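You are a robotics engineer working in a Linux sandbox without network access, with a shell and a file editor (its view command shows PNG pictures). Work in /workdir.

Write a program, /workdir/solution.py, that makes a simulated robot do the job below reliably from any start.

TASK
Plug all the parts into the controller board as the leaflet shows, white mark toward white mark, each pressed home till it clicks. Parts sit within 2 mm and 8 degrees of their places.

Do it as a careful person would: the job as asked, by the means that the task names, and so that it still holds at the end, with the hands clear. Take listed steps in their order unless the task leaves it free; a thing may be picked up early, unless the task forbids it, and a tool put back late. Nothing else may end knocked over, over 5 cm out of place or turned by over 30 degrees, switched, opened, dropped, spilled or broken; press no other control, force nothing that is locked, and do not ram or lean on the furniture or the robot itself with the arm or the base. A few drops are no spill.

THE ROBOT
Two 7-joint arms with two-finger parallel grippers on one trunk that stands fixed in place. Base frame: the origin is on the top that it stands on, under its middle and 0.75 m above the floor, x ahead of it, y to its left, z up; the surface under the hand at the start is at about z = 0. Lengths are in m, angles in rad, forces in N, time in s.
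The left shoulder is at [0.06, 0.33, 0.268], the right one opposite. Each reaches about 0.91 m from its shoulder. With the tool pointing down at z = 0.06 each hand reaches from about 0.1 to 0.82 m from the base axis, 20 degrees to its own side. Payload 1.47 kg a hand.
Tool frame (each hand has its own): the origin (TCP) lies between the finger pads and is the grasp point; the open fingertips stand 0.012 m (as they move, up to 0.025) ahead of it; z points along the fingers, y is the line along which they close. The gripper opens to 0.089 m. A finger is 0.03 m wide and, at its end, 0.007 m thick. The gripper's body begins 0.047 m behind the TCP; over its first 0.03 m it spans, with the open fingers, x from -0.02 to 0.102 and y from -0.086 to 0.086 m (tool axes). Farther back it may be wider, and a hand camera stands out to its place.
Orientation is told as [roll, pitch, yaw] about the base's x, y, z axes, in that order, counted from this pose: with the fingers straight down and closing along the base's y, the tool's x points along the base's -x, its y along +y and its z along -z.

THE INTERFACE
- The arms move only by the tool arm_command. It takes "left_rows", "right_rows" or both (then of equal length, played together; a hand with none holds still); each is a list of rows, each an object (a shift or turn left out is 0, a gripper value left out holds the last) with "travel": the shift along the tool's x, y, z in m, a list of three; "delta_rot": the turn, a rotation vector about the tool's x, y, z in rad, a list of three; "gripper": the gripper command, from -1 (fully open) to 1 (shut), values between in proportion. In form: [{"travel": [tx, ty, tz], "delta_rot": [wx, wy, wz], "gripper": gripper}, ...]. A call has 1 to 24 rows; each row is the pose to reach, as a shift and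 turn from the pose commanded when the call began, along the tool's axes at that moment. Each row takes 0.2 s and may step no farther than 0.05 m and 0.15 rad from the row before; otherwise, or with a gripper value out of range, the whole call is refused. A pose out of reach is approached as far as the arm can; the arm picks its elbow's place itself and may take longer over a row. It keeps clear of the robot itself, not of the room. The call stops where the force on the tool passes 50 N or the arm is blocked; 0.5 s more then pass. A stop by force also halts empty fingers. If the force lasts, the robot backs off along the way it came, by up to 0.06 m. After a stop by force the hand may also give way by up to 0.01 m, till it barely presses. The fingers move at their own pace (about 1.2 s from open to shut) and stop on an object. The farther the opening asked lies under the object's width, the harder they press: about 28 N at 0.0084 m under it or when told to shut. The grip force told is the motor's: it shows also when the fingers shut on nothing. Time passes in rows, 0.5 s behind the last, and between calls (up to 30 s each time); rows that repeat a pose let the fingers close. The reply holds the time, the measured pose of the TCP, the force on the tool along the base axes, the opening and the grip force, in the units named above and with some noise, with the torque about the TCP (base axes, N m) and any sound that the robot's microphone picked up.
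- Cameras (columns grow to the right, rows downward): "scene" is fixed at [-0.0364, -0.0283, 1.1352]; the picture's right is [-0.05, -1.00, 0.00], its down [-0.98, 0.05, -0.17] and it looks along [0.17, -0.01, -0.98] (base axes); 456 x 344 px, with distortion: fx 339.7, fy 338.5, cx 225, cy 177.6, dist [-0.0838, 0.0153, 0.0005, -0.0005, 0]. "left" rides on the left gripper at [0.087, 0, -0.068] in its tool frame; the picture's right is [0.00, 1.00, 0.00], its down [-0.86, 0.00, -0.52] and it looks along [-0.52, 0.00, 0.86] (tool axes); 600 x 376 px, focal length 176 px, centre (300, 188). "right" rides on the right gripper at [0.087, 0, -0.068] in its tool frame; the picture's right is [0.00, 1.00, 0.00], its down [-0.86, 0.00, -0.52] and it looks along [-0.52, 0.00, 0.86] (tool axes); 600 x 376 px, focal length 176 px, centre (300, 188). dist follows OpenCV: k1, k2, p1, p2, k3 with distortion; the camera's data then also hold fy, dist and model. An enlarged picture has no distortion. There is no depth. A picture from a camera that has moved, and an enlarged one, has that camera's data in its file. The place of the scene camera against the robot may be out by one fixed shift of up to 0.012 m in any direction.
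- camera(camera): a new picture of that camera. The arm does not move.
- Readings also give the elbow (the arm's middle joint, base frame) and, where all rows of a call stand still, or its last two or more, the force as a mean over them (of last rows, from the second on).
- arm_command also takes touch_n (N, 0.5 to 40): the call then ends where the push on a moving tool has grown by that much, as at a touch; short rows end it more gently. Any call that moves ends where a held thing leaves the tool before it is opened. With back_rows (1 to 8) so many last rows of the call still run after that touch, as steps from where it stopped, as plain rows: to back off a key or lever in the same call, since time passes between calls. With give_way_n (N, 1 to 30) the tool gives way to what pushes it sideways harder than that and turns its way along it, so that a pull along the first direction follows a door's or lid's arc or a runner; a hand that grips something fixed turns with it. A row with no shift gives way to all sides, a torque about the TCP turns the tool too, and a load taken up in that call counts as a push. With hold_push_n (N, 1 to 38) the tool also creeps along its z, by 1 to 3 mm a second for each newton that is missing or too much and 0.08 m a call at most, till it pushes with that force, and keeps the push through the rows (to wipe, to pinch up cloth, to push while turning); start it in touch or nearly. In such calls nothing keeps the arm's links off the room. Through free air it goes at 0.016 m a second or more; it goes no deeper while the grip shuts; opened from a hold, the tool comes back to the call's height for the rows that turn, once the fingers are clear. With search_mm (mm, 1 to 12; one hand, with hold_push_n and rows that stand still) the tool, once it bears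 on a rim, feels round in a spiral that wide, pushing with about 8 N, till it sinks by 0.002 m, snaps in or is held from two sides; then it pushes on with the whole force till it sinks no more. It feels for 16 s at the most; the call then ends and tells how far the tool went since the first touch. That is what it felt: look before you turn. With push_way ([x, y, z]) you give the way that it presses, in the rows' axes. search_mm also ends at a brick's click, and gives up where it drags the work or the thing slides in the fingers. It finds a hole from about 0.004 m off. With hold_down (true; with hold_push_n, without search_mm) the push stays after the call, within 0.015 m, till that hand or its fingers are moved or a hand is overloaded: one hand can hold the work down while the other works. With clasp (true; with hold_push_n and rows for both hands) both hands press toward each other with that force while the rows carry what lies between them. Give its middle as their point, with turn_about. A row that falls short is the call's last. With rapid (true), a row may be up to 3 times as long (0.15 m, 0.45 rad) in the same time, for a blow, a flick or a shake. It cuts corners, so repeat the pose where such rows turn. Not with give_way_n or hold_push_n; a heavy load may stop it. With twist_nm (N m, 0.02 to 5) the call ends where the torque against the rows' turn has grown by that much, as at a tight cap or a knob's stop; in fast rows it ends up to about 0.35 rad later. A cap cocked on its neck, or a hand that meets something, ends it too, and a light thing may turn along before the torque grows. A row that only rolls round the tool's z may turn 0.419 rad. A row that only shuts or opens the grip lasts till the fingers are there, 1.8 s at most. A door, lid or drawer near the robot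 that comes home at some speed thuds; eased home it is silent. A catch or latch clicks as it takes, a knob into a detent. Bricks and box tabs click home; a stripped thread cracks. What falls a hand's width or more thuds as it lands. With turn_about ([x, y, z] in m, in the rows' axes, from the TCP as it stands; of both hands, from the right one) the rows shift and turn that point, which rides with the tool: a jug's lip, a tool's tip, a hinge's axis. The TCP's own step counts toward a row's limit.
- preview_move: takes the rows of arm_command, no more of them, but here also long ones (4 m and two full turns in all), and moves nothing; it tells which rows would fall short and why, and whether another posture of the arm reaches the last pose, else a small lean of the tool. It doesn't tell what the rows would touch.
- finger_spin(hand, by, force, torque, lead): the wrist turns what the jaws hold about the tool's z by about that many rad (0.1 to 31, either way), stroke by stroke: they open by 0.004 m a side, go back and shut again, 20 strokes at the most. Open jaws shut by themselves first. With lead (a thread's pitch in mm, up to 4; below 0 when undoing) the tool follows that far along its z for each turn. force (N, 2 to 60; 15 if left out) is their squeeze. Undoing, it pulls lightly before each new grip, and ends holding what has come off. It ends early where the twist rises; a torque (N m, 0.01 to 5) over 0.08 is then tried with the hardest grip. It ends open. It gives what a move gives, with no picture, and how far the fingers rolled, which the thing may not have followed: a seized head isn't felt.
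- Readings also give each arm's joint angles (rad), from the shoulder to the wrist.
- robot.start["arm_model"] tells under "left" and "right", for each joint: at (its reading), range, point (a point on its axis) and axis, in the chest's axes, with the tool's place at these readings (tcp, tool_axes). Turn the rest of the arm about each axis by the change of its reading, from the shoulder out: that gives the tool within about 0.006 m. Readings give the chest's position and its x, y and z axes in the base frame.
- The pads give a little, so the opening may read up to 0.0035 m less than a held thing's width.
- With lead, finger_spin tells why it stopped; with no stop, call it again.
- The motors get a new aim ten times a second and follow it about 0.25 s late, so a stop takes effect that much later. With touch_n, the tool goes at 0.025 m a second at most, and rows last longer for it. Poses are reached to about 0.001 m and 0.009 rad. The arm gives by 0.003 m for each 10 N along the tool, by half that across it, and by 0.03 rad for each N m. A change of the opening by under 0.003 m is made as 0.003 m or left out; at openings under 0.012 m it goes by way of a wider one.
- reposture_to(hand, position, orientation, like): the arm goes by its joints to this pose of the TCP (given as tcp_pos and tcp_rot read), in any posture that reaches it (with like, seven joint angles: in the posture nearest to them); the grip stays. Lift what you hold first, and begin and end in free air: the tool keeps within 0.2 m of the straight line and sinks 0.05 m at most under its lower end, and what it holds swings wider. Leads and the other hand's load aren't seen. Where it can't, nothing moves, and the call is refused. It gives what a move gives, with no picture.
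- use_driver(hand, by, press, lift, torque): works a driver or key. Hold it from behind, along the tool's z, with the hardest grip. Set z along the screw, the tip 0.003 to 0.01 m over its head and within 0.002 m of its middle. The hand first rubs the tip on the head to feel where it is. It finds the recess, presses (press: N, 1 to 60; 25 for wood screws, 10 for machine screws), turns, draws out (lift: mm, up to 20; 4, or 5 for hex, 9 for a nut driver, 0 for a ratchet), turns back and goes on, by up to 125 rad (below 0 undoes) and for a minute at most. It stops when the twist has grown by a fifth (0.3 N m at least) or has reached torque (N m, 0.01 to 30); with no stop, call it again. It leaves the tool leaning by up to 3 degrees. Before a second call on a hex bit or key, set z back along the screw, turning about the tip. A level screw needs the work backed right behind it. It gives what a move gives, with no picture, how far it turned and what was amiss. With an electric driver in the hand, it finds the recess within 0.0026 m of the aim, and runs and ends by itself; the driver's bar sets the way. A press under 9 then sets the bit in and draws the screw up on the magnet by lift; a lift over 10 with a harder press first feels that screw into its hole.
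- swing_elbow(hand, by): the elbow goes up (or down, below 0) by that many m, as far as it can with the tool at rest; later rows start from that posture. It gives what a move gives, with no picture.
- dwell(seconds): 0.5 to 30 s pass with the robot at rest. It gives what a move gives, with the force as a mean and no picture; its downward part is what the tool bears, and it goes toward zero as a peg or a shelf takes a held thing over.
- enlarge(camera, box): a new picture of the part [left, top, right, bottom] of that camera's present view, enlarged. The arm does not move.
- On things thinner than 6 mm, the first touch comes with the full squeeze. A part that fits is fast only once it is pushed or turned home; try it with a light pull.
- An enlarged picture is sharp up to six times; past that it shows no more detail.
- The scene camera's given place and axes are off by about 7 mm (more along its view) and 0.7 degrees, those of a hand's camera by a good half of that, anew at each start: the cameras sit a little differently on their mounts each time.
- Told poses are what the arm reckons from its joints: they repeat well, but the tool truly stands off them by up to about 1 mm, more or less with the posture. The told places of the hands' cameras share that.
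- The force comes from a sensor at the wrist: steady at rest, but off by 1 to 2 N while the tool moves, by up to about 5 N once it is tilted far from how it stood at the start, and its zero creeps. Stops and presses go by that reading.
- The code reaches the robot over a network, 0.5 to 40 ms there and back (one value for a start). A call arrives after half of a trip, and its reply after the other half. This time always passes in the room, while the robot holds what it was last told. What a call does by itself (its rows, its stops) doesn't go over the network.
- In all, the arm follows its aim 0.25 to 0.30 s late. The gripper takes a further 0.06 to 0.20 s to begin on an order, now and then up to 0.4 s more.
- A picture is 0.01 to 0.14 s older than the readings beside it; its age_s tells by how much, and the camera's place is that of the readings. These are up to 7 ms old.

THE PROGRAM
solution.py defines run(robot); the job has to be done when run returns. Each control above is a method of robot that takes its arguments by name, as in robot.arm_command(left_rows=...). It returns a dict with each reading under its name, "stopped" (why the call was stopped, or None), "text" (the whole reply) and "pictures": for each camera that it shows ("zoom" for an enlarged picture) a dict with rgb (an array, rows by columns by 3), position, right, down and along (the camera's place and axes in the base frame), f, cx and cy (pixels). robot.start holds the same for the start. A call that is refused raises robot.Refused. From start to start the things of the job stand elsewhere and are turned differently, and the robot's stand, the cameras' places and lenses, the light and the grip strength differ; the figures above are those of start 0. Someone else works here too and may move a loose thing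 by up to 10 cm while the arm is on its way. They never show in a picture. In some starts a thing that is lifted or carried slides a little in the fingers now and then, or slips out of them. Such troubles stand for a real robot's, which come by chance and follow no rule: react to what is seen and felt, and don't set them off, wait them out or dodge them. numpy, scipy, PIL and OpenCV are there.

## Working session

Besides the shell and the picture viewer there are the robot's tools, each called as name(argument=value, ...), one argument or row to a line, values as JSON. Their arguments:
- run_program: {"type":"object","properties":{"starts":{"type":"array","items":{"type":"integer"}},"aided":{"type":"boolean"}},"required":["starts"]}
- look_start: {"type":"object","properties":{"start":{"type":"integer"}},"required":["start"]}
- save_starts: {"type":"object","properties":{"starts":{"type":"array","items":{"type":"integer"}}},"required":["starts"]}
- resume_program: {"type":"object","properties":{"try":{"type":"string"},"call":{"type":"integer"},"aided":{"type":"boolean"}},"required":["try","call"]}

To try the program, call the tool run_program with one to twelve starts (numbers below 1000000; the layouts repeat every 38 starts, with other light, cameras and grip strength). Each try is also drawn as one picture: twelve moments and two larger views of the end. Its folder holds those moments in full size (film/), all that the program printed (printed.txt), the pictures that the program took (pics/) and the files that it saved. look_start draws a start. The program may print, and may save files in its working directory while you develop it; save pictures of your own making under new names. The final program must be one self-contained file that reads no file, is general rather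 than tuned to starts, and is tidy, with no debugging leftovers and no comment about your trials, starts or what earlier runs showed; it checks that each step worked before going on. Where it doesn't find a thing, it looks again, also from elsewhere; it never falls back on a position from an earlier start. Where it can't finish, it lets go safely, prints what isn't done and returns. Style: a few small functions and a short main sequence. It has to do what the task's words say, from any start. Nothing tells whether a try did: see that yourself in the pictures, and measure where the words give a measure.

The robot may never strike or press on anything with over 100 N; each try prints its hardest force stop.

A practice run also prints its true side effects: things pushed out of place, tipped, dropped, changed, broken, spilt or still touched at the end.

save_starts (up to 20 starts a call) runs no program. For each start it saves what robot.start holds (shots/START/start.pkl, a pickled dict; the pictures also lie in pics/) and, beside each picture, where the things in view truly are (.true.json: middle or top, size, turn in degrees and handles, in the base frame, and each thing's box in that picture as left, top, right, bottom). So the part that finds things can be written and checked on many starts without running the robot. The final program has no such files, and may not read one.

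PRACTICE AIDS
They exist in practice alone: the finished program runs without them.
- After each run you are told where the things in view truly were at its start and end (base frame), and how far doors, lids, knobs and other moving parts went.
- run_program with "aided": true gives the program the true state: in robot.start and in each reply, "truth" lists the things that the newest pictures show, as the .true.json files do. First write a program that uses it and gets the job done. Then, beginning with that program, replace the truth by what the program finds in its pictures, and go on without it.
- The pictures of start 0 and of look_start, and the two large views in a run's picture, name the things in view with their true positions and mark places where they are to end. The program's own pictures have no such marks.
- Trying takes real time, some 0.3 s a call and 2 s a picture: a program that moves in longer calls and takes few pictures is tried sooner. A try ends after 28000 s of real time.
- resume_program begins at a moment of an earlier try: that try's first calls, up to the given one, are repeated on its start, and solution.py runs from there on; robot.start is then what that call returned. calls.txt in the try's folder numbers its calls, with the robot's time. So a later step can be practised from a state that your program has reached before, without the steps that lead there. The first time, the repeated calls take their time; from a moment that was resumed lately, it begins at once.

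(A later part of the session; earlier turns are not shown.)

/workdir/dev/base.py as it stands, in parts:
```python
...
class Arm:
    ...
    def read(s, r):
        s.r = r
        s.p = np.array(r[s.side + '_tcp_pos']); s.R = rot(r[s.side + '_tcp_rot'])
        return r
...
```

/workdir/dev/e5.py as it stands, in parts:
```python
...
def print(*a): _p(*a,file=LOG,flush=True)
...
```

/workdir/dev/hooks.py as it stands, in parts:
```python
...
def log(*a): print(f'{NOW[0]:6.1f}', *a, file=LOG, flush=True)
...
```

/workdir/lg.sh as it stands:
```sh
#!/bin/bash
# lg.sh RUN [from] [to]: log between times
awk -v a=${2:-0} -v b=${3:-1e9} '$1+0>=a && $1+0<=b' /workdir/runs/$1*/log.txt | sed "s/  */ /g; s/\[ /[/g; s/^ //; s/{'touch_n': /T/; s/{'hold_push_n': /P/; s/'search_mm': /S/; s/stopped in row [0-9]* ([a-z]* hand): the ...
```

```bash
cd /workdir && ls runs | tail -10 && grep -n "HOME\|INSERT\|FILLED\|SIGHT\|PRESS" runs/018_start16/log.txt | cut -c1-200 | sed 's/  */ /g' | head -90
```

```text
017_start37
017_start4
018_start0
018_start14
018_start16
018_start2
018_start21
018_start3
018_start5
018_start7
79: 178.8 SIGHT v6 (2, array([ 0.5, -0.2, 0. ])) TRUE two-way term err [-0.2 0.4 -0. ] yaw -90.0 tilt 0
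80: 178.8 HOME [412.9 43.4 53.2]
85: 189.9 INSERT True click [-0.8 0.2 -0.5]
88: 193.2 FILLED 2-way plug True
112: 245.8 SIGHT v9 (2, array([-0.8, 0.1, 0. ])) TRUE three-way te err [-0.6 0.6 -0.2] yaw -90.0 tilt 1
113: 245.8 HOME [412.4 -19.3 53.3]
121: 259.9 INSERT False silent [-0.8 -0. 0.7]
139: 286.8 SIGHT v11 (2, array([0.2, 0. , 0. ])) TRUE three-way te err [-0.1 0.9 -0.2] yaw -90.0 tilt 0
140: 286.8 HOME [412.6 -25.2 52.4]
146: 314.6 INSERT True click [-0.8 -0.2 -1. ]
149: 318.5 FILLED 3-way plug True
192: 412.1 SIGHT v15 (8, array([-0.4, 0.7, 0. ])) TRUE four-way ter err [ 0.8 0.7 -0.3] yaw -89.0 tilt 0
193: 412.1 HOME [418.3 -73.2 49.6]
202: 442.7 INSERT True silent [-1.9 -4.4 2. ]
205: 445.8 PRESS top 69.0576
211: 456.2 FILLED 4-way plug True
242: 586.4 SIGHT v20 (5, array([-2.5, -2.7, 0. ])) TRUE yellow plug- err [1.6 0.5 2.3] yaw 90.0 tilt 1
243: 586.4 HOME [ 388. -138.8 46.5]
252: 605.2 INSERT True silent [-2.4 -0.5 0.2]
255: 608.3 PRESS top 76.35759999999999
261: 619.6 FILLED yellow fuse True
286: 675.7 SIGHT v23 (3, array([ 0.2, -0.4, 0. ])) TRUE red plug-in err [1.7 0.1 1.7] yaw 90.0 tilt 1
287: 675.7 HOME [ 387.4 -193.1 46.7]
296: 694.8 INSERT True silent [-2.8 -1.5 -0. ]
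299: 697.9 PRESS top 76.35759999999999
305: 709.5 FILLED red fuse True
339: 780.1 SIGHT v28 (4, array([-0.4, -0.2, 0. ])) TRUE plug-in rela err [ 0. 1.5 -0.4] yaw -91.0 tilt 0
340: 780.1 HOME [355.1 23.2 49.7]
348: 794.6 INSERT True silent [-0. 0.4 1.8]
351: 798.0 PRESS top 78.8576
357: 808.2 FILLED relay True
387: 876.2 SIGHT v33 (5, array([ 0.3, -0. , 0. ])) TRUE plug-in rela err [ 0.2 0.1 -0.6] yaw 89.0 tilt 0
388: 876.2 HOME [354.9 -20.8 52.2]
397: 897.5 INSERT False silent [ 0.7 -0.5 1. ]
415: 924.5 SIGHT v35 (7, array([-0. , 0.2, 0. ])) TRUE plug-in rela err [0.6 1.1 0.1] yaw 89.0 tilt 1
416: 924.5 HOME [354.9 -20.6 52.7]
424: 938.0 INSERT False silent [0. 0. 1.]
442: 964.9 SIGHT v37 (6, array([ 0.1, -0. , 0. ])) TRUE plug-in rela err [ 0.3 0.3 -0.2] yaw 90.0 tilt 0
443: 964.9 HOME [355. -20.8 52.2]
452: 986.1 INSERT False silent [ 0.7 -0.8 1.4]
470:1013.4 SIGHT v39 (6, array([-0.1, -0. , 0. ])) TRUE plug-in rela err [ 0.2 0.1 -0.3] yaw 90.0 tilt 0
471:1013.4 HOME [354.9 -20.4 52.3]
480:1034.2 INSERT False silent [ 0.5 -1.1 1.1]
498:1062.2 SIGHT v41 (6, array([-0.1, 0.4, 0. ])) TRUE plug-in rela err [ 0.9 1.1 -0.4] yaw 89.0 tilt 0
499:1062.2 HOME [354.9 -20.4 52.1]
508:1084.6 INSERT False silent [ 0.4 -1.4 0.9]
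526:1111.7 SIGHT v43 (5, array([ 0. , -0.1, 0. ])) TRUE plug-in rela err [0.3 0.9 0.1] yaw 89.0 tilt 0
527:1111.7 HOME [354.9 -20.4 52.6]
536:1134.3 INSERT False silent [ 0.4 -1.9 0.7]
554:1161.3 SIGHT v45 (5, array([ 0.2, -0.7, 0. ])) TRUE plug-in rela err [1. 0.5 0.6] yaw 89.0 tilt 0
555:1161.3 HOME [355. -20.4 52.6]
563:1174.4 INSERT False silent [0.7 0.4 0.8]
581:1201.1 SIGHT v47 (6, array([-0.1, 0.1, 0. ])) TRUE plug-in rela err [ 0.5 0.1 -0.7] yaw 89.0 tilt 0
582:1201.1 HOME [355. -22.2 52.2]
590:1214.6 INSERT False silent [-0.1 -0.2 0.8]
608:1241.9 SIGHT v49 (5, array([0., 0., 0.])) TRUE plug-in rela err [ 0.4 0.1 -0. ] yaw 89.0 tilt 0
609:1241.9 HOME [355. -20.8 52.4]
618:1263.4 INSERT False silent [ 0.6 -1.2 1. ]
636:1290.4 SIGHT v51 (5, array([ 0.1, -0.1, 0. ])) TRUE plug-in rela err [1.1 1.3 0. ] yaw 89.0 tilt 0
637:1290.4 HOME [355. -21.2 52.7]
645:1303.7 INSERT False silent [1.2 0.2 1. ]
663:1330.6 SIGHT v53 (5, array([ 0.2, -0.1, 0. ])) TRUE plug-in rela err [ 1.1 0.2 -0. ] yaw 89.0 tilt 1
664:1330.6 HOME [355.2 -21.1 51.6]
672:1344.3 INSERT True silent [0.3 0.4 1.2]
675:1348.0 PRESS top 78.8576
734:1482.8 SIGHT v58 (5, array([ 0.4, -0.4, 0. ])) TRUE plug-in rela err [ 1.1 -0.6 -0. ] yaw -91.0 tilt 0
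735:1482.8 HOME [355.2 -20.9 53.3]
744:1506.6 INSERT False silent [ 0.1 -0. 1.1]
752:1519.3 FILLED relay False
763:1536.6 SIGHT v60 (4, array([ 0., -0., 0.])) TRUE plug-in rela err [ 0.8 0.4 -0.2] yaw -91.0 tilt 0
764:1536.6 HOME [354.6 -71.2 48.9]
773:1565.4 INSERT True silent [-4.1 -9.2 2.9]
776:1568.7 PRESS top 78.8576
835:1705.8 SIGHT v65 (4, array([ 0.1, -0.3, 0. ])) TRUE plug-in rela err [ 0.7 2. -0.4] yaw -93.0 tilt 0
836:1705.8 HOME [349.8 -85.7 49.9]
844:1719.3 INSERT True silent [0.1 0.3 1.6]
847:1722.6 PRESS top 78.8576
853:1734.2 FILLED relay True
919:1871.2 SIGHT v70 (4, array([ 0.9, -0.1, 0. ])) TRUE smoothing ca err [-0.2 0. 0. ] yaw -91.0 tilt 0
920:1871.2 HOME [ 356. -133.7 50. ]
929:1893.4 INSERT False silent [-0.9 -0.6 1.2]
949:1923.2 SIGHT v72 (4, array([-0.1, -0.2, 0. ])) TRUE smoothing ca err [-0.1 -0.4 -0.1] yaw -90.0 tilt 0
950:1923.2 HOME [ 355.9 -133.9 49.6]
959:1953.4 INSERT False silent [-0.6 -0.7 1.7]
979:1982.9 SIGHT v74 (4, array([-0.4, 0.1, 0. ])) TRUE smoothing ca err [-0.7 -0.3 -0.2] yaw -90.0 tilt 0
980:1982.9 HOME [ 355.5 -133.8 49.4]
989:2013.6 INSERT True silent [ 0.2 -1. 1.9]
992:2016.9 PRESS top 80.3576
998:2027.5 FILLED capacitor True
1028:2101.1 SIGHT v78 (3, array([-0.3, -0.2, 0. ])) TRUE smoothing ca err [0.8 0.6 0.4] yaw -93.0 tilt 1
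```

```bash
cd /workdir && W=230 ./lg.sh 018_start16 225 320; echo; W=230 ./lg.sh 018_start16 400 460
```

```text
225.1 #172 l [401.7 410.4 31.7] F [-0.4 0.2 1.5] w 23.5 T5} TOUCH 
226.2 #173 l [401.7 410.4 31.7] F [-0.1 0.2 0.8] w 33.6 
228.4 #174 l [402.2 410. 111.7] F [-0.3 0.4 0.6] w 88.7 
228.4 PLAN 0.5s 3-way plug left c 1.0 w 15.0 ([380. 410. 31.7] tilt 0 yaw -88) -> SEAT ([413.2 -19. 52.7] tilt -0 yaw -90)
231.8 #175 rep l [380.4 410. 112. ] F [-0.3 0.4 0.6] w 88.7 [-0.2 -0.3 -0. 2.7 -0. 0.7 1.4] 
232.9 INSPECT v8 0.4s True 3-way plug [380. 410.7 11.8] tilt 0 dir 0 up z m 227 q [1.5] TRUE three-way te err [-0. 0.7 -0.2] yaw -88.0 tilt 0
232.9 PLAN 0.5s 3-way plug left c -0.6 w 15.0 ([380. 410.7 31.7] tilt -0 yaw -90) -> SEAT ([413.2 -19. 52.7] tilt -0 yaw -90)
232.9 TAKE 3-way plug
235.4 #179 l [380. 410.6 111.3] F [-0.1 0.5 0.2] w 25.2 
239.2 #180 l [378.9 410.4 32.3] F [-0.3 0.6 0.3] w 25.2 T7} 
240.5 #181 l [378.9 410.4 32.3] F [-0.2 0.6 0.2] w 14.8 
241.7 #182 l [379.6 410.4 112.3] F [-0.4 0.7 0.5] w 14.8 
244.7 #183 rep l [413.4 -18.8 133.2] F [-0.4 0.3 0.4] w 14.8 [0.5 0.2 0.3 2.1 -0.1 0.9 2.4] 
245.8 SIGHT v9 (2, array([-0.8, 0.1, 0. ])) TRUE three-way te err [-0.6 0.6 -0.2] yaw -90.0 tilt 1
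245.8 HOME [412.4 -19.3 53.3]
250.1 #187 l [412.4 -20.4 61.4] F [-0.2 0.6 0.3] w 14.8 T5} 
251.9 #189 l [412.2 -18.7 61.8] F [-0.3 0.7 0.2] w 14.8 T5} 
254.9 #191 l [412. -19.2 54. ] F [-0.6 0.5 0.5] w 14.8 T4} TOUCH 
256.7 #192 l [412.2 -19.5 53.6] F [-10. 10.1 25.8] w 14.8 P26} 
258.0 #193 l [412.1 -19.5 53.9] F [-1.4 1.7 3. ] w 14.8 T4} TOUCH 
259.1 #194 l [411.3 -19.5 54. ] F [2.6 1.5 2.6] w 14.8 T4} 
259.9 #195 l [411.6 -19.3 54. ] F [1.1 1.3 3.4] w 14.8 
259.9 INSERT False silent [-0.8 -0. 0.7]
259.9 PUTBACK
261.0 #196 l [410.2 -20. 128.5] F [-0.1 0.5 -0.1] w 14.8 
263.3 #197 rep l [379.3 411. 112.7] F [-0.3 0.4 0.7] w 14.8 [-0.1 -0.3 -0.2 2.7 -0.1 0.7 1.4] 
267.5 #199 l [381. 409.8 32.3] F [-0.4 0.7 1. ] w 14.8 T5} TOUCH 
268.7 #200 l [381. 409.8 32.2] F [-0.3 0.6 0.6] w 24.9 
271.0 #201 l [381.4 409.7 112.6] F [0. 0.4 0.5] w 88.7 
271.0 !! advance Trouble the 3-way plug did not go in
271.0 PLAN 0.6s 3-way plug left c -0.6 w 15.0 ([380. 410.7 31.7] tilt -0 yaw -90) -> SEAT ([412.4 -18.9 52.7] tilt -0 yaw -90)
272.9 #202 rep l [380.3 410.7 111.6] F [-0.2 0.4 0.6] w 88.7 [-0.1 -0.3 -0.2 2.7 -0.1 0.7 1.4] 
273.9 INSPECT v10 0.4s True 3-way plug [381.9 409.7 11.8] tilt 0 dir 0 up z m 236 q [1.5] TRUE three-way te err [-0.1 0.7 -0.2] yaw -90.0 tilt 0
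273.9 PLAN 0.6s 3-way plug left c -0.6 w 15.0 ([382. 403.7 31.7] tilt -0 yaw -90) -> SEAT ([412.4 -24.9 52.7] tilt -0 yaw -90)
273.9 TAKE 3-way plug
276.5 #206 l [381.8 403.9 112.1] F [-0.2 0.3 0.5] w 25.2 
280.2 #207 l [381.5 403.6 31.4] F [-0.1 0.4 0.6] w 25.2 T7} 
281.6 #208 l [381.5 403.4 31.4] F [0. 0.3 0.6] w 15.1 
282.7 #209 l [382.4 404.1 111.6] F [-0.1 0.5 0.4] w 15.1 
285.7 #210 rep l [412.7 -24.4 132.2] F [-0.4 0.2 0.6] w 15.1 [0.6 0.2 0.2 2.1 -0. 0.9 2.4] 
286.8 SIGHT v11 (2, array([0.2, 0. , 0. ])) TRUE three-way te err [-0.1 0.9 -0.2] yaw -90.0 tilt 0
286.8 HOME [412.6 -25.2 52.4]
291.1 #214 l [412.8 -26.3 60.9] F [0.1 0.4 0.5] w 15.1 T5} 
292.9 #216 l [412.1 -25.4 59.7] F [0. 0.5 0.2] w 14.8 T5} 
295.6 #218 l [412.3 -25.2 55.4] F [-0.7 0.5 0.4] w 14.8 T4} TOUCH 
312.8 #219 l [411.8 -24.9 52.9] F [-6.5 0.4 10. ] w 14.8 P26, S3} : [-0.0005, 0.0, -0.0028]
314.6 #220 l [411.8 -25.4 51.4] F [-11.2 6.5 24.8] w 14.8 P26} heard: snap
314.6 INSERT True click [-0.8 -0.2 -1. ]
316.1 #221 l [411.6 -25.4 51.3] F [-0.4 0.4 0.7] w 24.9 
318.5 #222 l [413.8 -22.9 120.2] F [-0.3 0.6 0.7] w 88.4 
318.5 FILLED 3-way plug True
318.5 PLAN 5.7s 4-way plug right c 13.1 w 31.2 ([485.7 -470. 35.2] tilt 0 yaw -21) -> spot ([482.8 -561.1 35.2] tilt 0 yaw 159)

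401.1 #258 r [480.8 -565.4 108.6] F [-0.4 0.7 -0.4] w 41.5 
404.8 #259 r [480.8 -565.5 28.4] F [-0.3 0.6 -0.3] w 41.5 T7} 
406.1 #260 r [480.9 -565.7 28.6] F [-0.4 0.7 -0.2] w 31.3 
407.4 #261 r [481.1 -566.1 109.4] F [-0.2 0.7 -0.4] w 31.3 
408.8 #262 rep r [480.7 -565.7 170.1] F [-0.3 0.5 -0.5] w 31.3 [-0.4 0.1 -0.1 2.1 0. 1. -2.2] 
411.1 #263 rep r [419.5 -75.4 129.4] F [-0.3 0.7 -0.6] w 31.3 [0.1 0. 0.5 2.3 -0. 0.8 -2.5] 
412.1 SIGHT v15 (8, array([-0.4, 0.7, 0. ])) TRUE four-way ter err [0.8 0.7 -0.3] yaw -89.0 tilt 0
412.1 HOME [418.3 -73.2 49.6]
416.4 #267 r [417.5 -71.9 57.4] F [-0.5 0.6 -0.2] w 31.3 T5} 
418.2 #269 r [417.9 -73.6 57.6] F [-0.5 0.6 -0.3] w 31.3 T5} 
420.9 #271 r [418.4 -73.5 53.4] F [-0.7 0.4 -0.2] w 31.3 T4} TOUCH 
437.8 #272 r [416.6 -77.5 51.5] F [-3.5 0.3 8.9] w 31.3 P26, S3} : [-0.0021, -0.0037, -0.0018]
439.6 #273 r [416.6 -77.4 51.5] F [-9.7 -4. 23.8] w 31.3 P26} 
440.5 #274 r [416.5 -77.2 51.6] F [-0.6 0.8 1. ] w 31.3 T4} TOUCH 
442.0 #275 r [416.3 -77.8 51.6] F [0.1 0.8 -0.2] w 31.3 T4} TOUCH 
442.7 #276 r [416.4 -77.6 51.6] F [0.2 1. -0.2] w 31.3 
442.7 INSERT True silent [-1.9 -4.4 2. ]
443.7 #277 r [416.2 -77.6 51. ] F [-0.5 0.7 -0.2] w 41.2 
445.8 #278 r [415.8 -77.4 131.2] F [-0.5 0.5 -0.1] w 88.7 
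445.8 PRESS top 69.0576
447.5 #279 rep r [412.9 -73.3 109.3] F [-0.4 0.6 -0.1] w 88.7 [0.4 0.1 0.2 2.3 -0. 0.7 -2.5] 
449.4 #280 r [412.9 -73.4 109.2] F [-0.6 0.6 -0.1] w 0.0 
451.9 #281 r [412.7 -73. 70.2] F [-0.5 0.8 1.1] w 0.0 T5} TOUCH 
453.6 #282 r [413.1 -72.2 68.7] F [-14.7 -9.1 38.1] w 0.0 P38} heard: snap
456.2 #283 r [411.9 -73. 132.4] F [-0.6 0.6 -0.2] w 88.7 
456.2 FILLED 4-way plug True
456.2 PLAN 30.1s yellow fuse right c 15.7 w 27.5 ([481.2 -291.1 31. ] tilt 23 yaw -1) -> spot ([204. -610.1 31.4] tilt 30 yaw 179)
```

```bash
cd /workdir && for s in 0 2 3 5 7 14 16 21; do echo "== $s"; grep "SIGHT\|INSERT\|FILLED\|PRESS" runs/018_start$s/log.txt | sed 's/  */ /g; s/\[ /[/g; s/^ //' | awk '/SIGHT/{s=$0; sub(/.*TRUE /,"",s); t=$1} /INSERT/{$1="";$2=""; printf "\n%d %s |%s", t, s, $0} /PRESS/{printf " P"} /FILLED/{printf " %s", $NF}' | sed 's/plug-in //; s/ tilt / t/; s/ yaw / y/; s/\.0 t/ t/; s/ err//; s/silent //; s/True/Y/g; s/False/N/g' > /tmp/ins$s.txt; wc -l /tmp/ins$s.txt; done; cat /tmp/ins2.txt; cat /tmp/ins3.txt
```

```text
== 0
4 /tmp/ins0.txt
== 2
40 /tmp/ins2.txt
== 3
36 /tmp/ins3.txt
== 5
51 /tmp/ins5.txt
== 7
25 /tmp/ins7.txt
== 14
34 /tmp/ins14.txt
== 16
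25 /tmp/ins16.txt
== 21
52 /tmp/ins21.txt

164 two-way term [-0.4 0.3 -0.2] y0 t0 |  N [-4.2 -6.1 4.7]
214 two-way term [0.9 0.7 0.1] y-90 t0 |  Y [-0.4 -0.4 1.7] P Y
504 three-way te [-0.4 0.2 -0.1] y-90 t1 |  Y [-0.7 -3. 0.8] P Y
593 four-way ter [-0.1 0.9 0.1] y-90 t0 |  N [-0.9 -0.5 1.5]
741 four-way ter [0.1 0.7 0.1] y-91 t0 |  Y click [-0.4 -0.5 -0.5] Y
856 yellow plug- [-0.4 0.7 1.1] y90 t2 |  Y click [0.9 0.6 -1.1] Y
1077 red [3.2 0.1 2.9] y92 t29 |  N [-3.5 0.2 1.1]
1200 red [2.3 0.2 2.2] y89 t1 |  Y [-1.6 -0.2 0.1] P Y
1293 rela [0.2 0.8 -0.6] y-91 t0 |  N [-0.4 0.2 1.3]
1338 rela [-1.2 0.2 -0.7] y-91 t0 |  Y [-1.1 -0.5 0.9] P Y
1422 rela [-0.7 0.9 -0.4] y-90 t0 |  N [1.1 -2.6 0.8]
1473 rela [-0.7 0.4 -0.4] y-91 t0 |  Y [-0.3 0.5 1. ] P Y
1554 rela [0.5 0.5 -0.2] y-91 t0 |  N [-0.7 -1.1 0.8]
1596 rela [-0.4 -0. -0.6] y-91 t0 |  N [-0.5 -0.6 1.3]
1647 rela [-0.3 0.1 -0.7] y-91 t0 |  N [-3.4 3.4 2.6]
1705 rela [0.5 0. -0.4] y-91 t0 |  N [-1. -0.6 0.9]
1744 rela [0.4 -0.1 -0.3] y-90 t0 |  N [-0.5 -0.5 0.6]
1784 rela [0.2 0.3 -0.1] y-90 t0 |  N [-1. -0.4 2. ]
1841 rela [-0.6 -0.3 -0.2] y-90 t0 |  Y [-3.8 6.1 1.4] P
1982 rela [0.2 0.9 -0.2] y-90 t0 |  N [-0.1 0.2 1.6]
2020 rela [0.1 0.6 -0.1] y-90 t0 |  N [-2.3 -2.5 1.6]
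2075 rela [0.4 1.3 0.1] y-90 t1 |  Y [-0.1 -0.1 1.6] P Y
2148 smoothing ca [0.1 0.9 -0.3] y-92 t0 |  Y [-0.1 1.7 1.7] P
2296 smoothing ca [0.6 0.7 -0.1] y-88 t0 |  Y [-0.1 0.2 1.5] P Y
2464 smoothing ca [0.4 0.7 -0.1] y-89 t0 |  Y [0.3 -0.6 2.2] P Y
2614 motor driver [-0.1 0.3 -0.1] y-90 t0 |  Y [-4.8 -6.2 2.2] P
2764 motor driver [1. 0.6 -0.7] y-89 t0 |  N [0.4 -0.8 -0.5]
2803 motor driver [0.4 -0.2 -0.4] y-89 t0 |  Y [-3.3 6.1 1.6] P
2956 motor driver [0.3 0.4 -0.3] y-89 t0 |  Y click [-0.3 -0.6 -0.4] Y
3034 motor driver [-0.5 0.4 -0.7] y-88 t0 |  Y click [-1.3 -0.4 -0.4] Y
3080 buzz [-0.4 -0. -0.1] y-11 t0 |  Y [-1.2 -0.7 0.9] P Y
3134 processor mo [-0. -1. -1.5] y-89 t0 |  Y [0.5 -1.7 -0.7] P Y
3222 orange point [-0.6 0.3 0.4] y-88 t1 |  Y click [-0.4 0.4 -1.1] Y
3288 buzz [-49.3 13.5 85.4] y-11 t0 |  Y click [-0.8 -0.8 -3. ] Y
3320 display modu [0.2 -0.1 -0.3] y-89 t0 |  N [-1.3 -0.9 0.7]
3359 display modu [0.4 0.4 -0.7] y-89 t0 |  N [-0.9 -1.1 0.7]
3399 display modu [0.5 -0.4 -0.1] y-89 t0 |  N [-1.1 -0.8 0.5]
3438 display modu [-0.2 0.2 0. ] y-89 t0 |  N [-1.1 -0.8 1. ]
3477 display modu [0.6 0.4 -0.2] y-89 t0 |  N [-0.1 -1.3 0.2]
3516 display modu [0.7 0. 0.2] y-89 t0 |  Y [-0.4 -1.1 0.9] P Y
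186 two-way term [1.7 0.3 -0.2] y-90 t0 |  Y click [0.9 -1. -0.4] Y
267 three-way te [0. 0.3 -0.6] y-90 t1 |  Y click [-0.2 -0.7 -0.4] Y
949 four-way ter [0.6 -1.1 -0.7] y-90 t0 |  N [2.3 -10.5 2. ] N
1202 yellow plug- [1.5 -0.7 2.2] y88 t1 |  Y [-1.2 -0.3 0.4] P Y
1331 red [0.4 -0.1 7.4] y88 t1 |  Y click [-0.6 -2.2 -0.7] Y
1529 rela [0.7 -0.5 -0.3] y-92 t0 |  N [0.3 0.1 1. ]
1576 rela [0.2 -0.5 -0.9] y-92 t0 |  N [0.1 0.4 1. ]
1623 rela [0.3 -0.8 0.2] y-92 t0 |  N [-0.6 0.5 1.1]
1670 rela [1.2 -1.1 0.4] y-92 t0 |  N [0.3 0.3 1.7]
1717 rela [0.7 -0.5 -0.8] y-92 t0 |  N [0.2 0.6 0.9]
1765 rela [0.1 -0.6 -0.1] y-92 t0 |  Y [-1.2 -6. 1.8] P
1936 rela [0.4 0.6 1.8] y-92 t0 |  N [-0.4 -1.3 3.3]
1983 rela [-0.3 0.8 -0.7] y-92 t0 |  N [-0.5 -1.1 1.5]
2028 rela [0.2 1.3 -0.1] y-92 t0 |  Y [-0.7 0.1 2.4] P N
2173 rela [-0.2 -0.1 -0.6] y-93 t0 |  Y click [-0.4 -1.9 -0.6] Y
2541 rela [0.8 -0. -0.3] y-93 t0 |  N [-0.3 0.4 1.2]
2809 rela [-0.2 0.1 -0.2] y-93 t0 |  Y [-0.1 -1.1 1.9] P Y
2896 smoothing ca [0.9 0.4 0.2] y-96 t0 |  N [-0.3 0.7 1.2]
2937 smoothing ca [0.2 0.3 -0.5] y-95 t0 |  N [0.5 1.1 1.8]
2989 smoothing ca [0.2 0.7 -0.7] y-95 t0 |  N [-0.2 0.7 2.1]
3031 smoothing ca [0.4 -0.2 -0.7] y-93 t0 |  N [-0. 0.3 1.9]
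3072 smoothing ca [0.2 0.3 -0.5] y-93 t0 |  N [0.7 1.2 1. ]
3112 smoothing ca [0.8 0.2 -0.6] y-95 t0 |  N [-0.3 0.5 0.4]
3154 smoothing ca [0.7 -0.2 0.3] y-93 t0 |  Y [0.6 0.4 0.6] P Y
3362 smoothing ca [0.4 0.6 -0.2] y-93 t0 |  N [-3.6 -1.7 1.7]
3423 smoothing ca [0.5 0.4 -0.4] y-93 t0 |  Y [0.3 -1.3 1.2] P Y
3501 motor driver [2.4 -0.6 -1.5] y-93 t0 |  Y click [-0.6 -1.5 -0.7] Y
3571 motor driver [0.2 -0.3 -0.2] y-93 t0 |  Y click [0.2 -2.7 -0.8] Y
3618 buzz [-0.5 0.7 0.2] y-48 t0 |  Y [-2.5 -1.7 0.2] P Y
3676 processor mo [-0. -0. -0.4] y-93 t0 |  Y click [-1. -1.1 -0.3] Y
3708 orange point [0.8 -0.5 0.3] y-94 t0 |  Y click [0.1 -1.9 -0.5] Y
3749 buzz [-47.1 19.1 85.4] y-45 t0 |  Y click [-2.5 -1.7 -0.6] Y
3840 display modu [0. -0. -0.5] y-93 t0 |  Y click [-1. 0.3 -0.6] Y
4103 four-way ter [0.1 -1.3 0.4] y-93 t0 |  Y [-2.8 -5.7 0.6] P
4261 four-way ter [0.6 -0.7 0.1] y-95 t0 |  Y click [-0.8 -0.3 -0.6] Y
4478 rela [0.6 -0.5 1.6] y-94 t1 |  Y click [0.8 -1.6 0.8] Y
```

```bash
cd /workdir && cat > dev/ins.py <<'EOF'
import re, sys, glob, numpy as np
np.set_printoptions(precision=1, suppress=True)
def vec(s): return np.array([float(x) for x in s.replace(',', ' ').split()])
def parse(path):
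    L = open(path).read().split('\n'); out = []; cur = None; kind = None; side=None
    for l in L:
        if 'TAKE' in l: kind = l.split('TAKE ')[1]
        m = re.search(r'SIGHT.*TRUE (.*) err \[(.*)\] yaw (\S+) tilt (\S+)', l)
        if m: err = (vec(m[2]), float(m[3]), m[4])
        m = re.search(r'^\s*(\S+) HOME \[(.*)\]', l)
        if m: cur = dict(t=float(m[1]), kind=kind, home=vec(m[2]), err=err, ev=[], res=None, press=None, pev=[]); out.append(cur); continue
        if cur is None: continue
        m = re.search(r'#(\d+) arm (\w) \[(.*?)\] F \[(.*?)\] w (\S+) (\{.*?\})?(.*)', l)
        if m:
            e = dict(n=int(m[1]), side=m[2], p=vec(m[3]), F=vec(m[4]), w=float(m[5]), o=m[6] or '', txt=m[7], t=float(l.split()[0]))
            if cur['res'] is None: cur['ev'].append(e)
            elif cur['press'] is not None: cur['pev'].append(e)
        m = re.search(r'INSERT (\w+) (\w+)', l)
        if m: cur['res'] = m[1][0] + m[2][0]
        m = re.search(r'PRESS top (\S+)', l)
        if m: cur['press'] = float(m[1])
        if 'FILLED' in l or '!! advance' in l: cur = None
    return out
def line(c):
    s = f"{c['t']:5.0f} {c['kind'][:7]:7} {c['ev'][0]['side']} e{c['err'][0][2]:4.1f} y{c['err'][1]:4.0f}"
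    for e in c['ev']:
        d = e['p'] - c['home']
        if "'touch_n': 4" in e['o'] and ' T' not in s: s += f" T{d[2]:4.1f}"
        elif 'search' in e['o']: s += f" S({d[0]:.1f},{d[1]:.1f},{d[2]:.1f})" + ('k' if 'sank' in e['txt'] else '') + ('!' if 'snap' in e['txt'] else '')
        elif 'hold_push' in e['o']: s += f" P{d[2]:.1f} F({e['F'][0]:.0f},{e['F'][1]:.0f})" + ('!' if 'snap' in e['txt'] else '')
        elif "'touch_n': 4" in e['o']: s += f" c{d[0]:.1f}" + ('*' if 'as much' in e['txt'] else '')
    s += f" {c['res']}"
    for e in c['pev']:
        if 'touch' in e['o']: s += f" | t{e['p'][2] - c['press']:.1f}"
        if 'hold_push' in e['o']: s += f" p{e['p'][2] - c['press']:.1f}" + ('!' if 'snap' in e['txt'] else '')
    return s
if __name__ == '__main__':
    for a in sys.argv[1:]:
        for p in glob.glob(f'runs/{a}/log.txt'):
            print(p)
            for c in parse(p):
                if c['ev']: print(line(c))
EOF
python dev/ins.py 018_start2 018_start3
```

```text
runs/018_start2/log.txt
  165 2-way p l e-0.2 y   0 T 5.3 S(-7.1,-4.3,5.2)k P4.9 F(-6,6) c-4.2* c-7.6 Fs
  215 2-way p l e 0.1 y -90 T 1.7 P1.6 F(-8,10) c0.2* c-0.5* Ts | t1.1 p-0.4!
  505 3-way p r e-0.1 y -90 T 3.8 S(-0.8,-3.2,0.9)k P0.5 F(-10,-5) c-0.6* c-1.3* Ts | t1.3 p-0.2!
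  594 4-way p r e 0.1 y -90 T 3.5 S(-0.6,-0.4,1.5)k P1.3 F(-10,-6) c-0.3* c-0.9 Fs
  742 4-way p r e 0.1 y -91 T 3.2 S(-0.4,-0.5,-0.5)k! Tc
  856 yellow  r e 1.1 y  90 T 6.9 S(0.9,0.6,-1.1)k! Tc
 1077 red fus r e 2.9 y  92 T 1.9 P0.4 F(-12,-5) c-1.7* c-3.5 Fs
 1200 red fus r e 2.2 y  89 T 6.1 S(-1.5,-0.3,0.1)k P0.0 F(-3,-4) c-1.6* c-1.6* Ts | t1.7 p-3.1!
 1293 relay   r e-0.6 y -91 T 1.3 P1.1 F(-8,-8) c0.0* c-0.6 Fs
 1339 relay   r e-0.7 y -91 T 3.4 S(-1.1,-0.7,0.8)k P0.7 F(-8,-7) c-0.9* c-1.1* Ts | t1.4 p0.1!
 1422 relay   r e-0.4 y -90 T 3.3 S(1.7,-2.6,0.8)k P0.5 F(-10,-7) c1.8* c0.9 Fs
 1473 relay   r e-0.4 y -91 T 1.1 P0.8 F(-9,-6) c-0.3* c-1.1* Ts | t1.5 p0.2!
 1555 relay   l e-0.2 y -91 T 0.7 P0.6 F(-6,10) c0.2* c-0.7 Fs
 1596 relay   l e-0.6 y -91 T 3.3 S(-0.6,-0.3,1.3)k P1.3 F(-7,12) c-0.5 c-0.5 Fs
 1648 relay   l e-0.7 y -91 T 2.3 S(-3.5,3.5,2.4) P2.2 F(4,-0) c-3.2* c-3.5 Fs
 1705 relay   l e-0.4 y -91 T 0.8 P0.7 F(-6,10) c-0.1* c-0.9 Fs
 1745 relay   l e-0.3 y -90 T 0.8 P0.6 F(-8,11) c-0.5 c-0.5 Fs
 1785 relay   l e-0.1 y -90 T 2.0 S(-0.3,-0.3,2.1) P1.9 F(-3,9) c-0.4* c-1.0 Fs
 1842 relay   l e-0.2 y -90 T 3.0 S(-3.8,6.2,1.3) P1.2 F(-2,7) c-3.5* c-4.1* Ts | t1.3 p1.1
 1982 relay   r e-0.2 y -90 T 1.7 P1.6 F(-10,-5) c0.5* c-0.1 Fs
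 2020 relay   r e-0.1 y -90 T 2.9 S(-1.6,-2.3,2.4) P1.5 F(-13,-1) c-1.6* c-2.3 Fs
 2076 relay   r e 0.1 y -90 T 1.7 P1.5 F(-9,-5) c0.3* c-0.1* Ts | t1.6 p0.1!
 2148 capacit r e-0.3 y -92 T 2.2 S(0.0,1.7,1.7)k P1.5 F(-10,-4) c0.3* c-0.2* Ts | t0.8 p0.5
 2297 capacit r e-0.1 y -88 T 3.6 S(-0.3,-0.1,1.5)k P1.4 F(-10,-3) c-0.1* c-0.3* Ts | t1.1 p-0.4!
 2465 capacit r e-0.1 y -89 T 2.4 S(0.5,-0.7,2.1)k P2.0 F(-10,-1) c0.9* c0.3* Ts | t1.0 p-0.4!
 2615 motor d r e-0.1 y -90 T 3.4 S(-4.6,-6.4,2.2) P2.1 F(-9,-6) c-4.6* c-4.8* Ts | t1.3 p-0.1
 2764 motor d l e-0.7 y -89 T 0.7 P-0.5 F(-5,8) c0.3 c0.4 Fs
 2804 motor d l e-0.4 y -89 T 3.1 S(-3.2,6.2,1.5) P1.4 F(3,6) c-3.2* c-3.3* Ts | t1.2 p1.0
 2956 motor d l e-0.3 y -89 T 3.4 S(-0.3,-0.6,-0.4)k! Tc
 3034 motor d l e-0.7 y -88 T 4.1 S(-1.3,-0.4,-0.4)k! Tc
 3081 buzzer  r e-0.1 y -11 T 3.7 S(-1.4,-0.8,0.9)k P0.6 F(-7,-2) c-0.9* c-1.4* Ts | t1.0 p-0.5!
 3134 process r e-1.5 y -89 T 3.4 S(0.4,-1.7,-0.7)k P-0.7 F(-7,-7) c0.5* c0.5* Ts | t2.7 p1.3!
 3222 knob    r e 0.4 y -88 T 7.5 S(-0.4,0.4,-1.1)k! Tc
 3288 knob    l e85.4 y -11 T 0.6 P-3.0 F(-4,15)! Tc
 3320 display l e-0.3 y -89 T 0.9 P0.5 F(-3,9) c-0.8* c-1.3 Fs
 3360 display l e-0.7 y -89 T 0.9 P0.4 F(-4,10) c-0.2* c-0.9 Fs
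 3400 display l e-0.1 y -89 T 0.8 P0.4 F(-3,10) c-0.5* c-1.2 Fs
 3438 display l e 0.0 y -89 T 0.9 P0.5 F(-4,9) c-0.1* c-1.1 Fs
 3478 display l e-0.2 y -89 T 0.7 P0.2 F(-5,9) c-0.1 c-0.1 Fs
 3516 display l e 0.2 y -89 T 1.1 P0.7 F(-4,10) c0.1* c-0.5* Ts | t0.9 p-0.2!
runs/018_start3/log.txt
  186 2-way p l e-0.2 y -90 T 3.7 S(0.9,-1.0,-0.4)k! Tc
  268 3-way p l e-0.6 y -90 T 0.9 P-0.4 F(-12,3)! Tc
  950 4-way p r e-0.7 y -90 T 3.7 S(2.5,-10.5,2.0) P1.8 F(-10,-11) c2.6* c2.3 Fs
 1202 yellow  r e 2.2 y  88 T 8.8 S(-1.1,-0.4,0.4)k P0.3 F(-8,-9) c-1.2* c-1.2* Ts | t1.1 p-1.8!
 1331 red fus l e 7.4 y  88 T10.9 S(-0.6,-2.7,6.2) P-0.7 F(-2,5)! Tc
 1530 relay   r e-0.3 y -92 T 0.9 P0.7 F(-7,-15) c1.1* c0.1 Fs
 1576 relay   r e-0.9 y -92 T 1.2 P1.0 F(-8,-16) c0.1 c0.1 Fs
 1624 relay   r e 0.2 y -92 T 1.2 P1.0 F(-8,-14) c0.4* c-0.6 Fs
 1670 relay   r e 0.4 y -92 T 1.9 P1.7 F(-8,-16) c0.2 c0.2 Fs
 1717 relay   r e-0.8 y -92 T 1.0 P0.9 F(-8,-15) c0.2 c0.2 Fs
 1765 relay   r e-0.1 y -92 T 2.8 S(-1.4,-6.4,1.7) P1.5 F(-3,-10) c-0.9* c-1.3* Ts | t0.9 p-0.3
 1936 relay   l e 1.8 y -92 T 5.9 S(0.1,-1.1,3.2)k P2.9 F(-10,4) c0.5* c-0.4 Fs
 1983 relay   l e-0.7 y -92 T 3.3 S(0.2,-1.1,1.4)k P1.2 F(-10,5) c0.4* c-0.5 Fs
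 2029 relay   l e-0.1 y -92 T 3.7 S(-0.7,0.2,2.3)k P2.2 F(-10,4) c-0.6* c-0.6* Ts | t1.3 p1.1
 2174 relay   l e-0.6 y -93 T 4.1 S(-0.2,-2.2,1.1)k P-0.6 F(-10,6)! Tc
 2541 relay   r e-0.3 y -93 T 1.1 P1.0 F(-7,-10) c0.0* c-0.5 Fs
 2810 relay   l e-0.2 y -93 T 1.9 P1.7 F(-8,5) c0.2* c-0.1* Ts | t1.1 p-0.1!
 2896 capacit r e 0.2 y -96 T 1.2 P1.1 F(-7,-9) c0.1* c-0.3 Fs
 2938 capacit r e-0.5 y -95 T 2.0 S(0.2,0.5,2.0)k P1.8 F(-8,-11) c0.5 c0.5 Fs
 2990 capacit r e-0.7 y -95 T 1.8 P1.7 F(-8,-9) c0.7* c-0.3 Fs
 3031 capacit r e-0.7 y -93 T 1.9 P1.7 F(-7,-10) c0.6* c-0.2 Fs
 3072 capacit r e-0.5 y -93 T 1.1 P0.9 F(-7,-8) c0.8 c0.7* Fs
 3113 capacit r e-0.6 y -95 T 0.7 P0.3 F(-8,-10) c0.4* c-0.2 Fs
 3154 capacit r e 0.3 y -93 T 0.7 P0.4 F(-6,-9) c0.9* c0.0* Ts | t0.5 p-0.9!
 3362 capacit l e-0.2 y -93 T 3.2 S(-3.3,-1.9,1.6) P1.5 F(-7,6) c-3.0* c-3.6 Fs
 3424 capacit l e-0.4 y -93 T 1.2 P1.1 F(-6,9) c0.6* c0.3* Ts | t0.8 p-0.6!
 3502 motor d l e-1.5 y -93 T 3.0 S(-0.6,-1.5,-0.7)k! Tc
 3571 motor d l e-0.2 y -93 T 3.9 S(0.2,-2.7,-0.8)k! Tc
 3619 buzzer  l e 0.2 y -48 T 3.9 S(-2.4,-1.5,0.4)k P-0.1 F(-7,11) c-2.3* c-2.7* Ts | t0.9 p-0.8!
 3676 process l e-0.4 y -93 T 4.3 S(-1.0,-1.1,-0.3)k! Tc
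 3709 knob    l e 0.3 y -94 T 6.7 S(0.1,-1.9,-0.5)k! Tc
 3749 knob    l e85.4 y -45 T 9.6 S(-2.5,-1.7,-0.6)k! Tc
 3841 display r e-0.5 y -93 T 0.7 P-0.6 F(-6,-14)! Tc
 4103 4-way p r e 0.4 y -93 T 3.0 S(-2.4,-5.9,0.5) P0.4 F(-4,-8) c-2.3* c-2.9* Ts | t0.8 p0.0
 4261 4-way p r e 0.1 y -95 T 3.7 S(-1.0,-0.4,1.1)k P-0.6 F(-7,-11)! Tc
 4478 relay   l e 1.6 y -94 T 5.6 S(0.8,-1.6,0.8)k! Tc
```

```bash
cd /workdir && for s in 0 2 3 14 21; do echo "== $s"; grep -n -B3 "passed its limit" runs/018_start$s/log.txt | grep -v "!!" | sed "s/  */ /g; s/\[ /[/g; s/the force on the tool passed its limit/LIMIT/g; s/(the readings are from after the stop)//g; s/; the commanded pose is now the measured one//g; s/stopped in row [0-9]* ([a-z]* hand): the force on the tool changed by as much as was asked[^|]*/TOUCH /g" | cut -c1-190; done
```

```text
== 0
374- 921.1 #512 rep r [218.8 -374.4 116.3] F [0.3 -0.2 0.3] w 88.7 [0.6 -0.5 -0.6 2.8 2.8 -0.8 2.3] 
375- 922.1 INSPECT v24 0.8s True red fuse [203.3 -413.8 6. ] tilt 92 dir -114 up x m 230 q [2.2 2.2] TRUE red plug-in err [0.3 0.2 -3. ] yaw -24.0 tilt 105
376- 922.1 PLAN 67.7s red fuse right c 18.6 w 29.5 ([194.1 -432.7 30. ] tilt -47 yaw -114) -> spot ([391.7 -488.6 29.7] tilt -45 yaw -114)
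377: 953.9 #515 rep r [302.6 -490.2 27.5] F [-0.4 0. 2.2] w 89.3 [0.5 -0. -0.9 2.8 2.3 -0.1 2.4]* stopped (right hand): LIMIT at 93 N  stops so far: 1, the hardest at 93 N | stopped (right h
== 2
470-1092.2 #656 arm r [384.9 -294.2 128.8] F [0.1 0.4 -0.2] w 29.2 
471-1095.2 #657 rep r [369.6 -593.4 226.3] F [0.6 0.4 -0.5] w 29.2 [-0.4 -0.2 -0. 2.4 -0.6 1.1 -1.6] 
472-1097.2 #658 rep r [388.3 -658. 30.3] F [-14. 17. 28.5] w 29.2 [-1.6 0.5 0.7 2.2 -0.1 0.6 -1.1] 
473:1098.2 #659 rep r [395.3 -661. 30.7] F [-0.1 -0.1 1.3] w 29.2 [-1.7 0.5 0.8 2.2 -0.1 0.6 -1.1]* stopped (right hand): LIMIT at 50 N  stops so far: 1, the hardest at 50 N | stopped (right
--
892-1876.9 #1116 rep l [355.6 -170.8 119.3] F [1.3 -1.3 1.1] w 88.8 [0.9 0.5 0.2 1.7 -0.1 1. -2.1] stops so far: 1, the hardest at 50 N
893-1878.8 #1117 arm l [355.3 -170.8 118.7] F [1.3 -1.4 1.1] w 0.0 stops so far: 1, the hardest at 50 N
894-1881.3 #1118 arm l [354.8 -170. 80.2] F [1.1 -0.9 2.3] w 0.0 {'touch_n': 5} TOUCH | TOUCH 
895:1882.6 #1119 arm l [356. -177. 80.] F [1.2 -1.7 3. ] w 0.0 {'hold_push_n': 38} stopped in row 4 (left hand): LIMIT at 50 N  stops so far: 2, the hardest at 50 N | stopped in row 4 (left 
--
1370-2838.8 #1781 rep l [293. -72.5 107.7] F [1.2 -0.1 1. ] w 88.8 [0.8 0.2 0.3 2.2 -0.1 0.8 -2. ] stops so far: 2, the hardest at 50 N
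1371-2840.7 #1782 arm l [293.1 -72.5 108.4] F [1.4 -0.2 0.9] w 0.0 stops so far: 2, the hardest at 50 N
1372-2843.2 #1783 arm l [293.1 -72.6 69.2] F [1.4 -0.3 2.1] w 0.0 {'touch_n': 5} TOUCH | TOUCH 
1373:2844.6 #1784 arm l [293. -78. 69.] F [1.2 -0.1 3.7] w 0.0 {'hold_push_n': 38} stopped in row 5 (left hand): LIMIT at 50 N  stops so far: 3, the hardest at 50 N | stopped in row 5 (left 
== 3
764-1683.6 PUTBACK
765-1684.9 #1216 arm r [362.3 221.7 115.7] F [-0.4 -0.3 0.4] w 21.6 
766-1691.1 #1217 rep r [368.4 -227.6 113.8] F [0.1 -0.4 -0.1] w 21.6 [0.3 -0.3 0. 2.7 0. 0.7 2.5] 
767:1695.1 #1219 arm r [369.6 -228.8 34.8] F [-3.3 -1.3 14. ] w 21.6 {'touch_n': 5} stopped in row 3 (right hand): LIMIT at 50 N  stops so far: 1, the hardest at 50 N | stopped in row 3 (rig
== 14
1539-3469.8 #2162 arm l [518.2 430.7 27.5] F [1. 2. 0.3] w 15.9 
1540-3470.9 #2163 arm l [518.2 430.1 107.7] F [0.9 2.2 0.1] w 15.9 
1541-3472.4 #2164 rep l [501.5 450.3 35. ] F [3.7 -5.4 13.7] w 15.9 [-1.6 0.7 1. 2.6 -0.3 -0.1 -0.8] 
1542:3473.5 #2165 rep l [501.9 450.3 34.9] F [-1.2 1.2 4. ] w 16.5 [-1.6 0.6 1. 2.6 -0.3 -0. -0.8]* stopped (left hand): LIMIT at 80 N  stops so far: 1, the hardest at 80 N | stopped (left h
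--
1546-3480.8 #2169 arm l [518.7 431.6 27.5] F [1.1 1.8 0.1] w 15.9 {'touch_n': 5} TOUCH | TOUCH 
1547-3481.9 #2170 arm l [518.7 431.6 27.4] F [1.1 2.1 -0.4] w 25.9 stops so far: 1, the hardest at 80 N
1548-3484.3 #2171 arm l [518.2 431.5 107.2] F [1.1 2.1 -0.3] w 88.8 stops so far: 1, the hardest at 80 N
--
1576-3552.8 #2245 arm l [525.4 431.7 28.3] F [1.1 1.1 -0.7] w 16.5 stops so far: 1, the hardest at 80 N
1577-3554.0 #2246 arm l [524.9 430.6 108.5] F [0.8 0.9 -1.1] w 16.5 stops so far: 1, the hardest at 80 N
1578-3555.6 #2247 rep l [524.3 431.5 258.8] F [1.2 1.1 -1. ] w 16.5 [-2.1 1.1 1.7 2.4 -0.3 0.7 -1.1] stops so far: 1, the hardest at 80 N
1579:3557.3 #2248 rep l [449.5 369.1 42.4] F [-1.9 1.7 12.3] w 0.0 [-1.4 0.6 1.1 2.3 -0. 0.8 -0.7]* stopped (left hand): LIMIT at 54 N  stops so far: 2, the hardest at 80 N | stopped (left h
--
1596-3590.2 buzzer [315.6 -261.8 14.5] tilt 0 dir -169 up z m 122
1597-3590.2 PLAN 3.1s motor driver left c 11.2 w 16.0 ([428.3 356. 33.1] tilt -56 yaw 158) -> spot ([340.7 193.6 38.6] tilt 38 yaw 158)
1598-3612.4 #2312 rep r [258.3 -640.8 386.3] F [1. 0.4 1.1] w 88.3 [-0.8 -0.2 -0.1 1.8 -0.1 1.8 2.8] stops so far: 2, the hardest at 80 N
1599:3615.7 #2313 rep l [246.9 686.2 -32.3] F [1.7 0.2 0. ] w 88.8 [-1.6 0.6 0.7 2.3 -1.1 0.9 0.8]* stopped (left hand): LIMIT at 74 N  stops so far: 3, the hardest at 80 N | stopped (left h
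--
1615-3641.5 PLAN 3.0s motor driver left c 11.2 w 16.0 ([426.9 353.7 33.1] tilt -56 yaw 158) -> spot ([415.8 334.8 38.6] tilt 38 yaw -142)
1616-3664.1 #2376 rep r [258.5 -640.5 386. ] F [1.3 0.7 1.1] w 88.3 [1.1 -1.2 -0.9 1.6 -0.9 2.3 -2.6] stops so far: 3, the hardest at 80 N
1617-3666.8 #2377 rep l [327.3 678.5 436.1] F [1. 2.1 0.2] w 88.3 [-0.3 -0.2 -0.1 2. -1.1 1.6 -1. ] stops so far: 3, the hardest at 80 N
1618:3669.0 #2378 rep l [234.9 701.5 4.4] F [1.2 0.1 2.1] w 88.8 [-1.3 0.5 0.5 2.3 -1.3 1.1 0.2]* stopped (left hand): LIMIT at 201 N  stops so far: 4, the hardest at 201 N | stopped (left h
--
1633-3695.4 buzzer [315.6 -261.9 14.5] tilt 0 dir -174 up z m 113
1634-3695.4 PLAN 2.9s motor driver left c 10.1 w 16.0 ([428.9 357.7 33.1] tilt -56 yaw 155) -> spot ([426.7 323.8 38.6] tilt 38 yaw -145)
1635-3717.7 #2441 rep r [258.9 -640. 386. ] F [0.6 0.4 1.2] w 88.3 [1.1 -1.2 -0.9 1.6 -0.9 2.3 -2.6] stops so far: 4, the hardest at 201 N
1636:3720.8 #2442 rep l [206. 679.3 -12.9] F [0.6 2.1 0.5] w 88.3 [-1.5 0.5 0.5 2.3 -1. 1. 0.8]* stopped (left hand): LIMIT at 95 N  stops so far: 5, the hardest at 201 N | stopped (left han
--
1651-3753.2 buzzer [315.5 -261.9 14.5] tilt 0 dir -179 up z m 114
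1652-3753.2 PLAN 3.0s motor driver left c 11.1 w 16.0 ([428.4 356.8 33.1] tilt -56 yaw 157) -> spot ([340.6 193.2 38.6] tilt 38 yaw 157)
1653-3775.2 #2505 rep r [258.1 -641.1 385.9] F [1.1 0.5 1.3] w 88.3 [-0.8 -0.2 -0.1 1.8 -0.1 1.8 2.8] stops so far: 5, the hardest at 201 N
1654:3778.4 #2506 rep l [210.5 691.6 -35.1] F [2.9 6.1 2.1] w 88.8 [-1.6 0.6 0.6 2.3 -1.1 0.9 0.7] stopped (left hand): LIMIT at 63 N  stops so far: 6, the hardest at 201 N | stopped (left h
--
1670-3804.3 PLAN 2.6s motor driver left c 10.8 w 16.0 ([426.8 353.1 33.1] tilt -56 yaw 158) -> spot ([425.8 324.8 38.6] tilt 38 yaw -142)
1671-3825.7 #2569 rep r [258.8 -640.7 386.1] F [1. 0.6 1. ] w 88.3 [1.1 -1.2 -0.9 1.6 -0.9 2.3 -2.6] stops so far: 6, the hardest at 201 N
1672-3828.5 #2570 rep l [326.5 678.3 434.7] F [1.1 2.2 0.1] w 84.8 [-0.3 -0.2 -0.1 2. -1.1 1.6 -1. ] stops so far: 6, the hardest at 201 N
1673:3830.7 #2571 rep l [239. 701.9 2.9] F [-0.5 2.8 -0.5] w 84.5 [-1.3 0.5 0.5 2.3 -1.2 1. 0.2]* stopped (left hand): LIMIT at 336 N  stops so far: 7, the hardest at 336 N | stopped (left h
--
2021-4795.2 #3247 arm l [347.6 91.9 144.1] F [1. 1.1 -0.4] w 88.8 stops so far: 7, the hardest at 336 N
2022-4795.2 FILLED relay True
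2023-4795.2 PLAN 2.8s motor driver left c 9.7 w 16.0 ([428.8 357.2 33.1] tilt -56 yaw 156) -> spot ([380.4 192.7 38.6] tilt 38 yaw 156)
2024:4801.1 #3248 rep l [409.8 374.8 44.5] F [-0.1 2.2 1.6] w 89.6 [-0.5 0.1 0.5 2.5 -0.5 0.8 -1.3]* stopped (left hand): LIMIT at 86 N  stops so far: 8, the hardest at 336 N | stopped (left
== 21
1246-2611.8 FILLED relay True
1247-2611.8 PLAN 4.0s capacitor right c 6.4 w 21.8 ([396.3 -104.5 34.3] tilt -52 yaw -93) -> spot ([405.4 -250. 36.3] tilt 38 yaw 147)
1248-2617.9 #1595 rep r [427.3 -156.8 69.4] F [-0.2 1.7 -0.1] w 88.8 [-0. 0.3 0.5 2.1 -0.2 1.1 -0.8] stops so far: 3
1249:2619.1 #1596 rep r [402.4 -159.2 34.5] F [-0.3 2.4 2. ] w 89.2 [-0.2 0.4 0.6 2.2 -0.2 1. -0.8]* stopped (right hand): LIMIT at 51 N  stops so far: 4, the hardest at 51 N | stopped (righ
--
1268-2653.4 buzzer [345.9 -145.7 14.5] tilt 0 dir -171 up z m 111
1269-2653.4 PLAN 3.8s capacitor right c 6.2 w 21.8 ([396.6 -110.8 34.6] tilt -52 yaw -92) -> spot ([415.6 -229.8 36.3] tilt 38 yaw 148)
1270-2683.6 #1661 rep r [404.1 -265.6 16.3] F [13.7 -11.5 21.4] w 85.3 [-0.9 0.5 0.9 2.3 -0.2 0.9 -1.3] stops so far: 4, the hardest at 51 N
1271:2684.7 #1662 rep r [390.9 -239.4 18.1] F [-6.6 2.5 9.3] w 85.6 [-1. 0.5 1. 2.4 -0.2 0.8 -1.2]* stopped (right hand): LIMIT at 61 N  stops so far: 5, the hardest at 61 N | stopped (right
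--
1945-4128.3 #2524 rep l [484.2 245.7 270. ] F [0.1 0.2 0.7] w 88.4 [-1.9 1. 2. 2.5 -0.6 0.7 2.6] stops so far: 5, the hardest at 61 N
1946-4129.6 #2525 rep l [484.9 246.3 120. ] F [0. 0.1 0.9] w 88.4 [-1.7 0.9 1.5 2.7 -0.7 0.2 2.4] stops so far: 5, the hardest at 61 N
1947-4130.6 INSPECT v160 0.5s True relay [498. 227.3 11. ] tilt 90 dir 120 up y m 305 q [1.7] TRUE plug-in rela err [1. 0.3 0. ] yaw -61.0 tilt 90
1948:4133.4 #2528 rep l [467. 261.2 26.4] F [0.2 1.6 2.9] w 88.8 [-1.2 0.6 1.1 2.5 -0.5 0.5 1.5]* stopped (left hand): LIMIT at 62 N  stops so far: 6, the hardest at 62 N | stopped (left han
```

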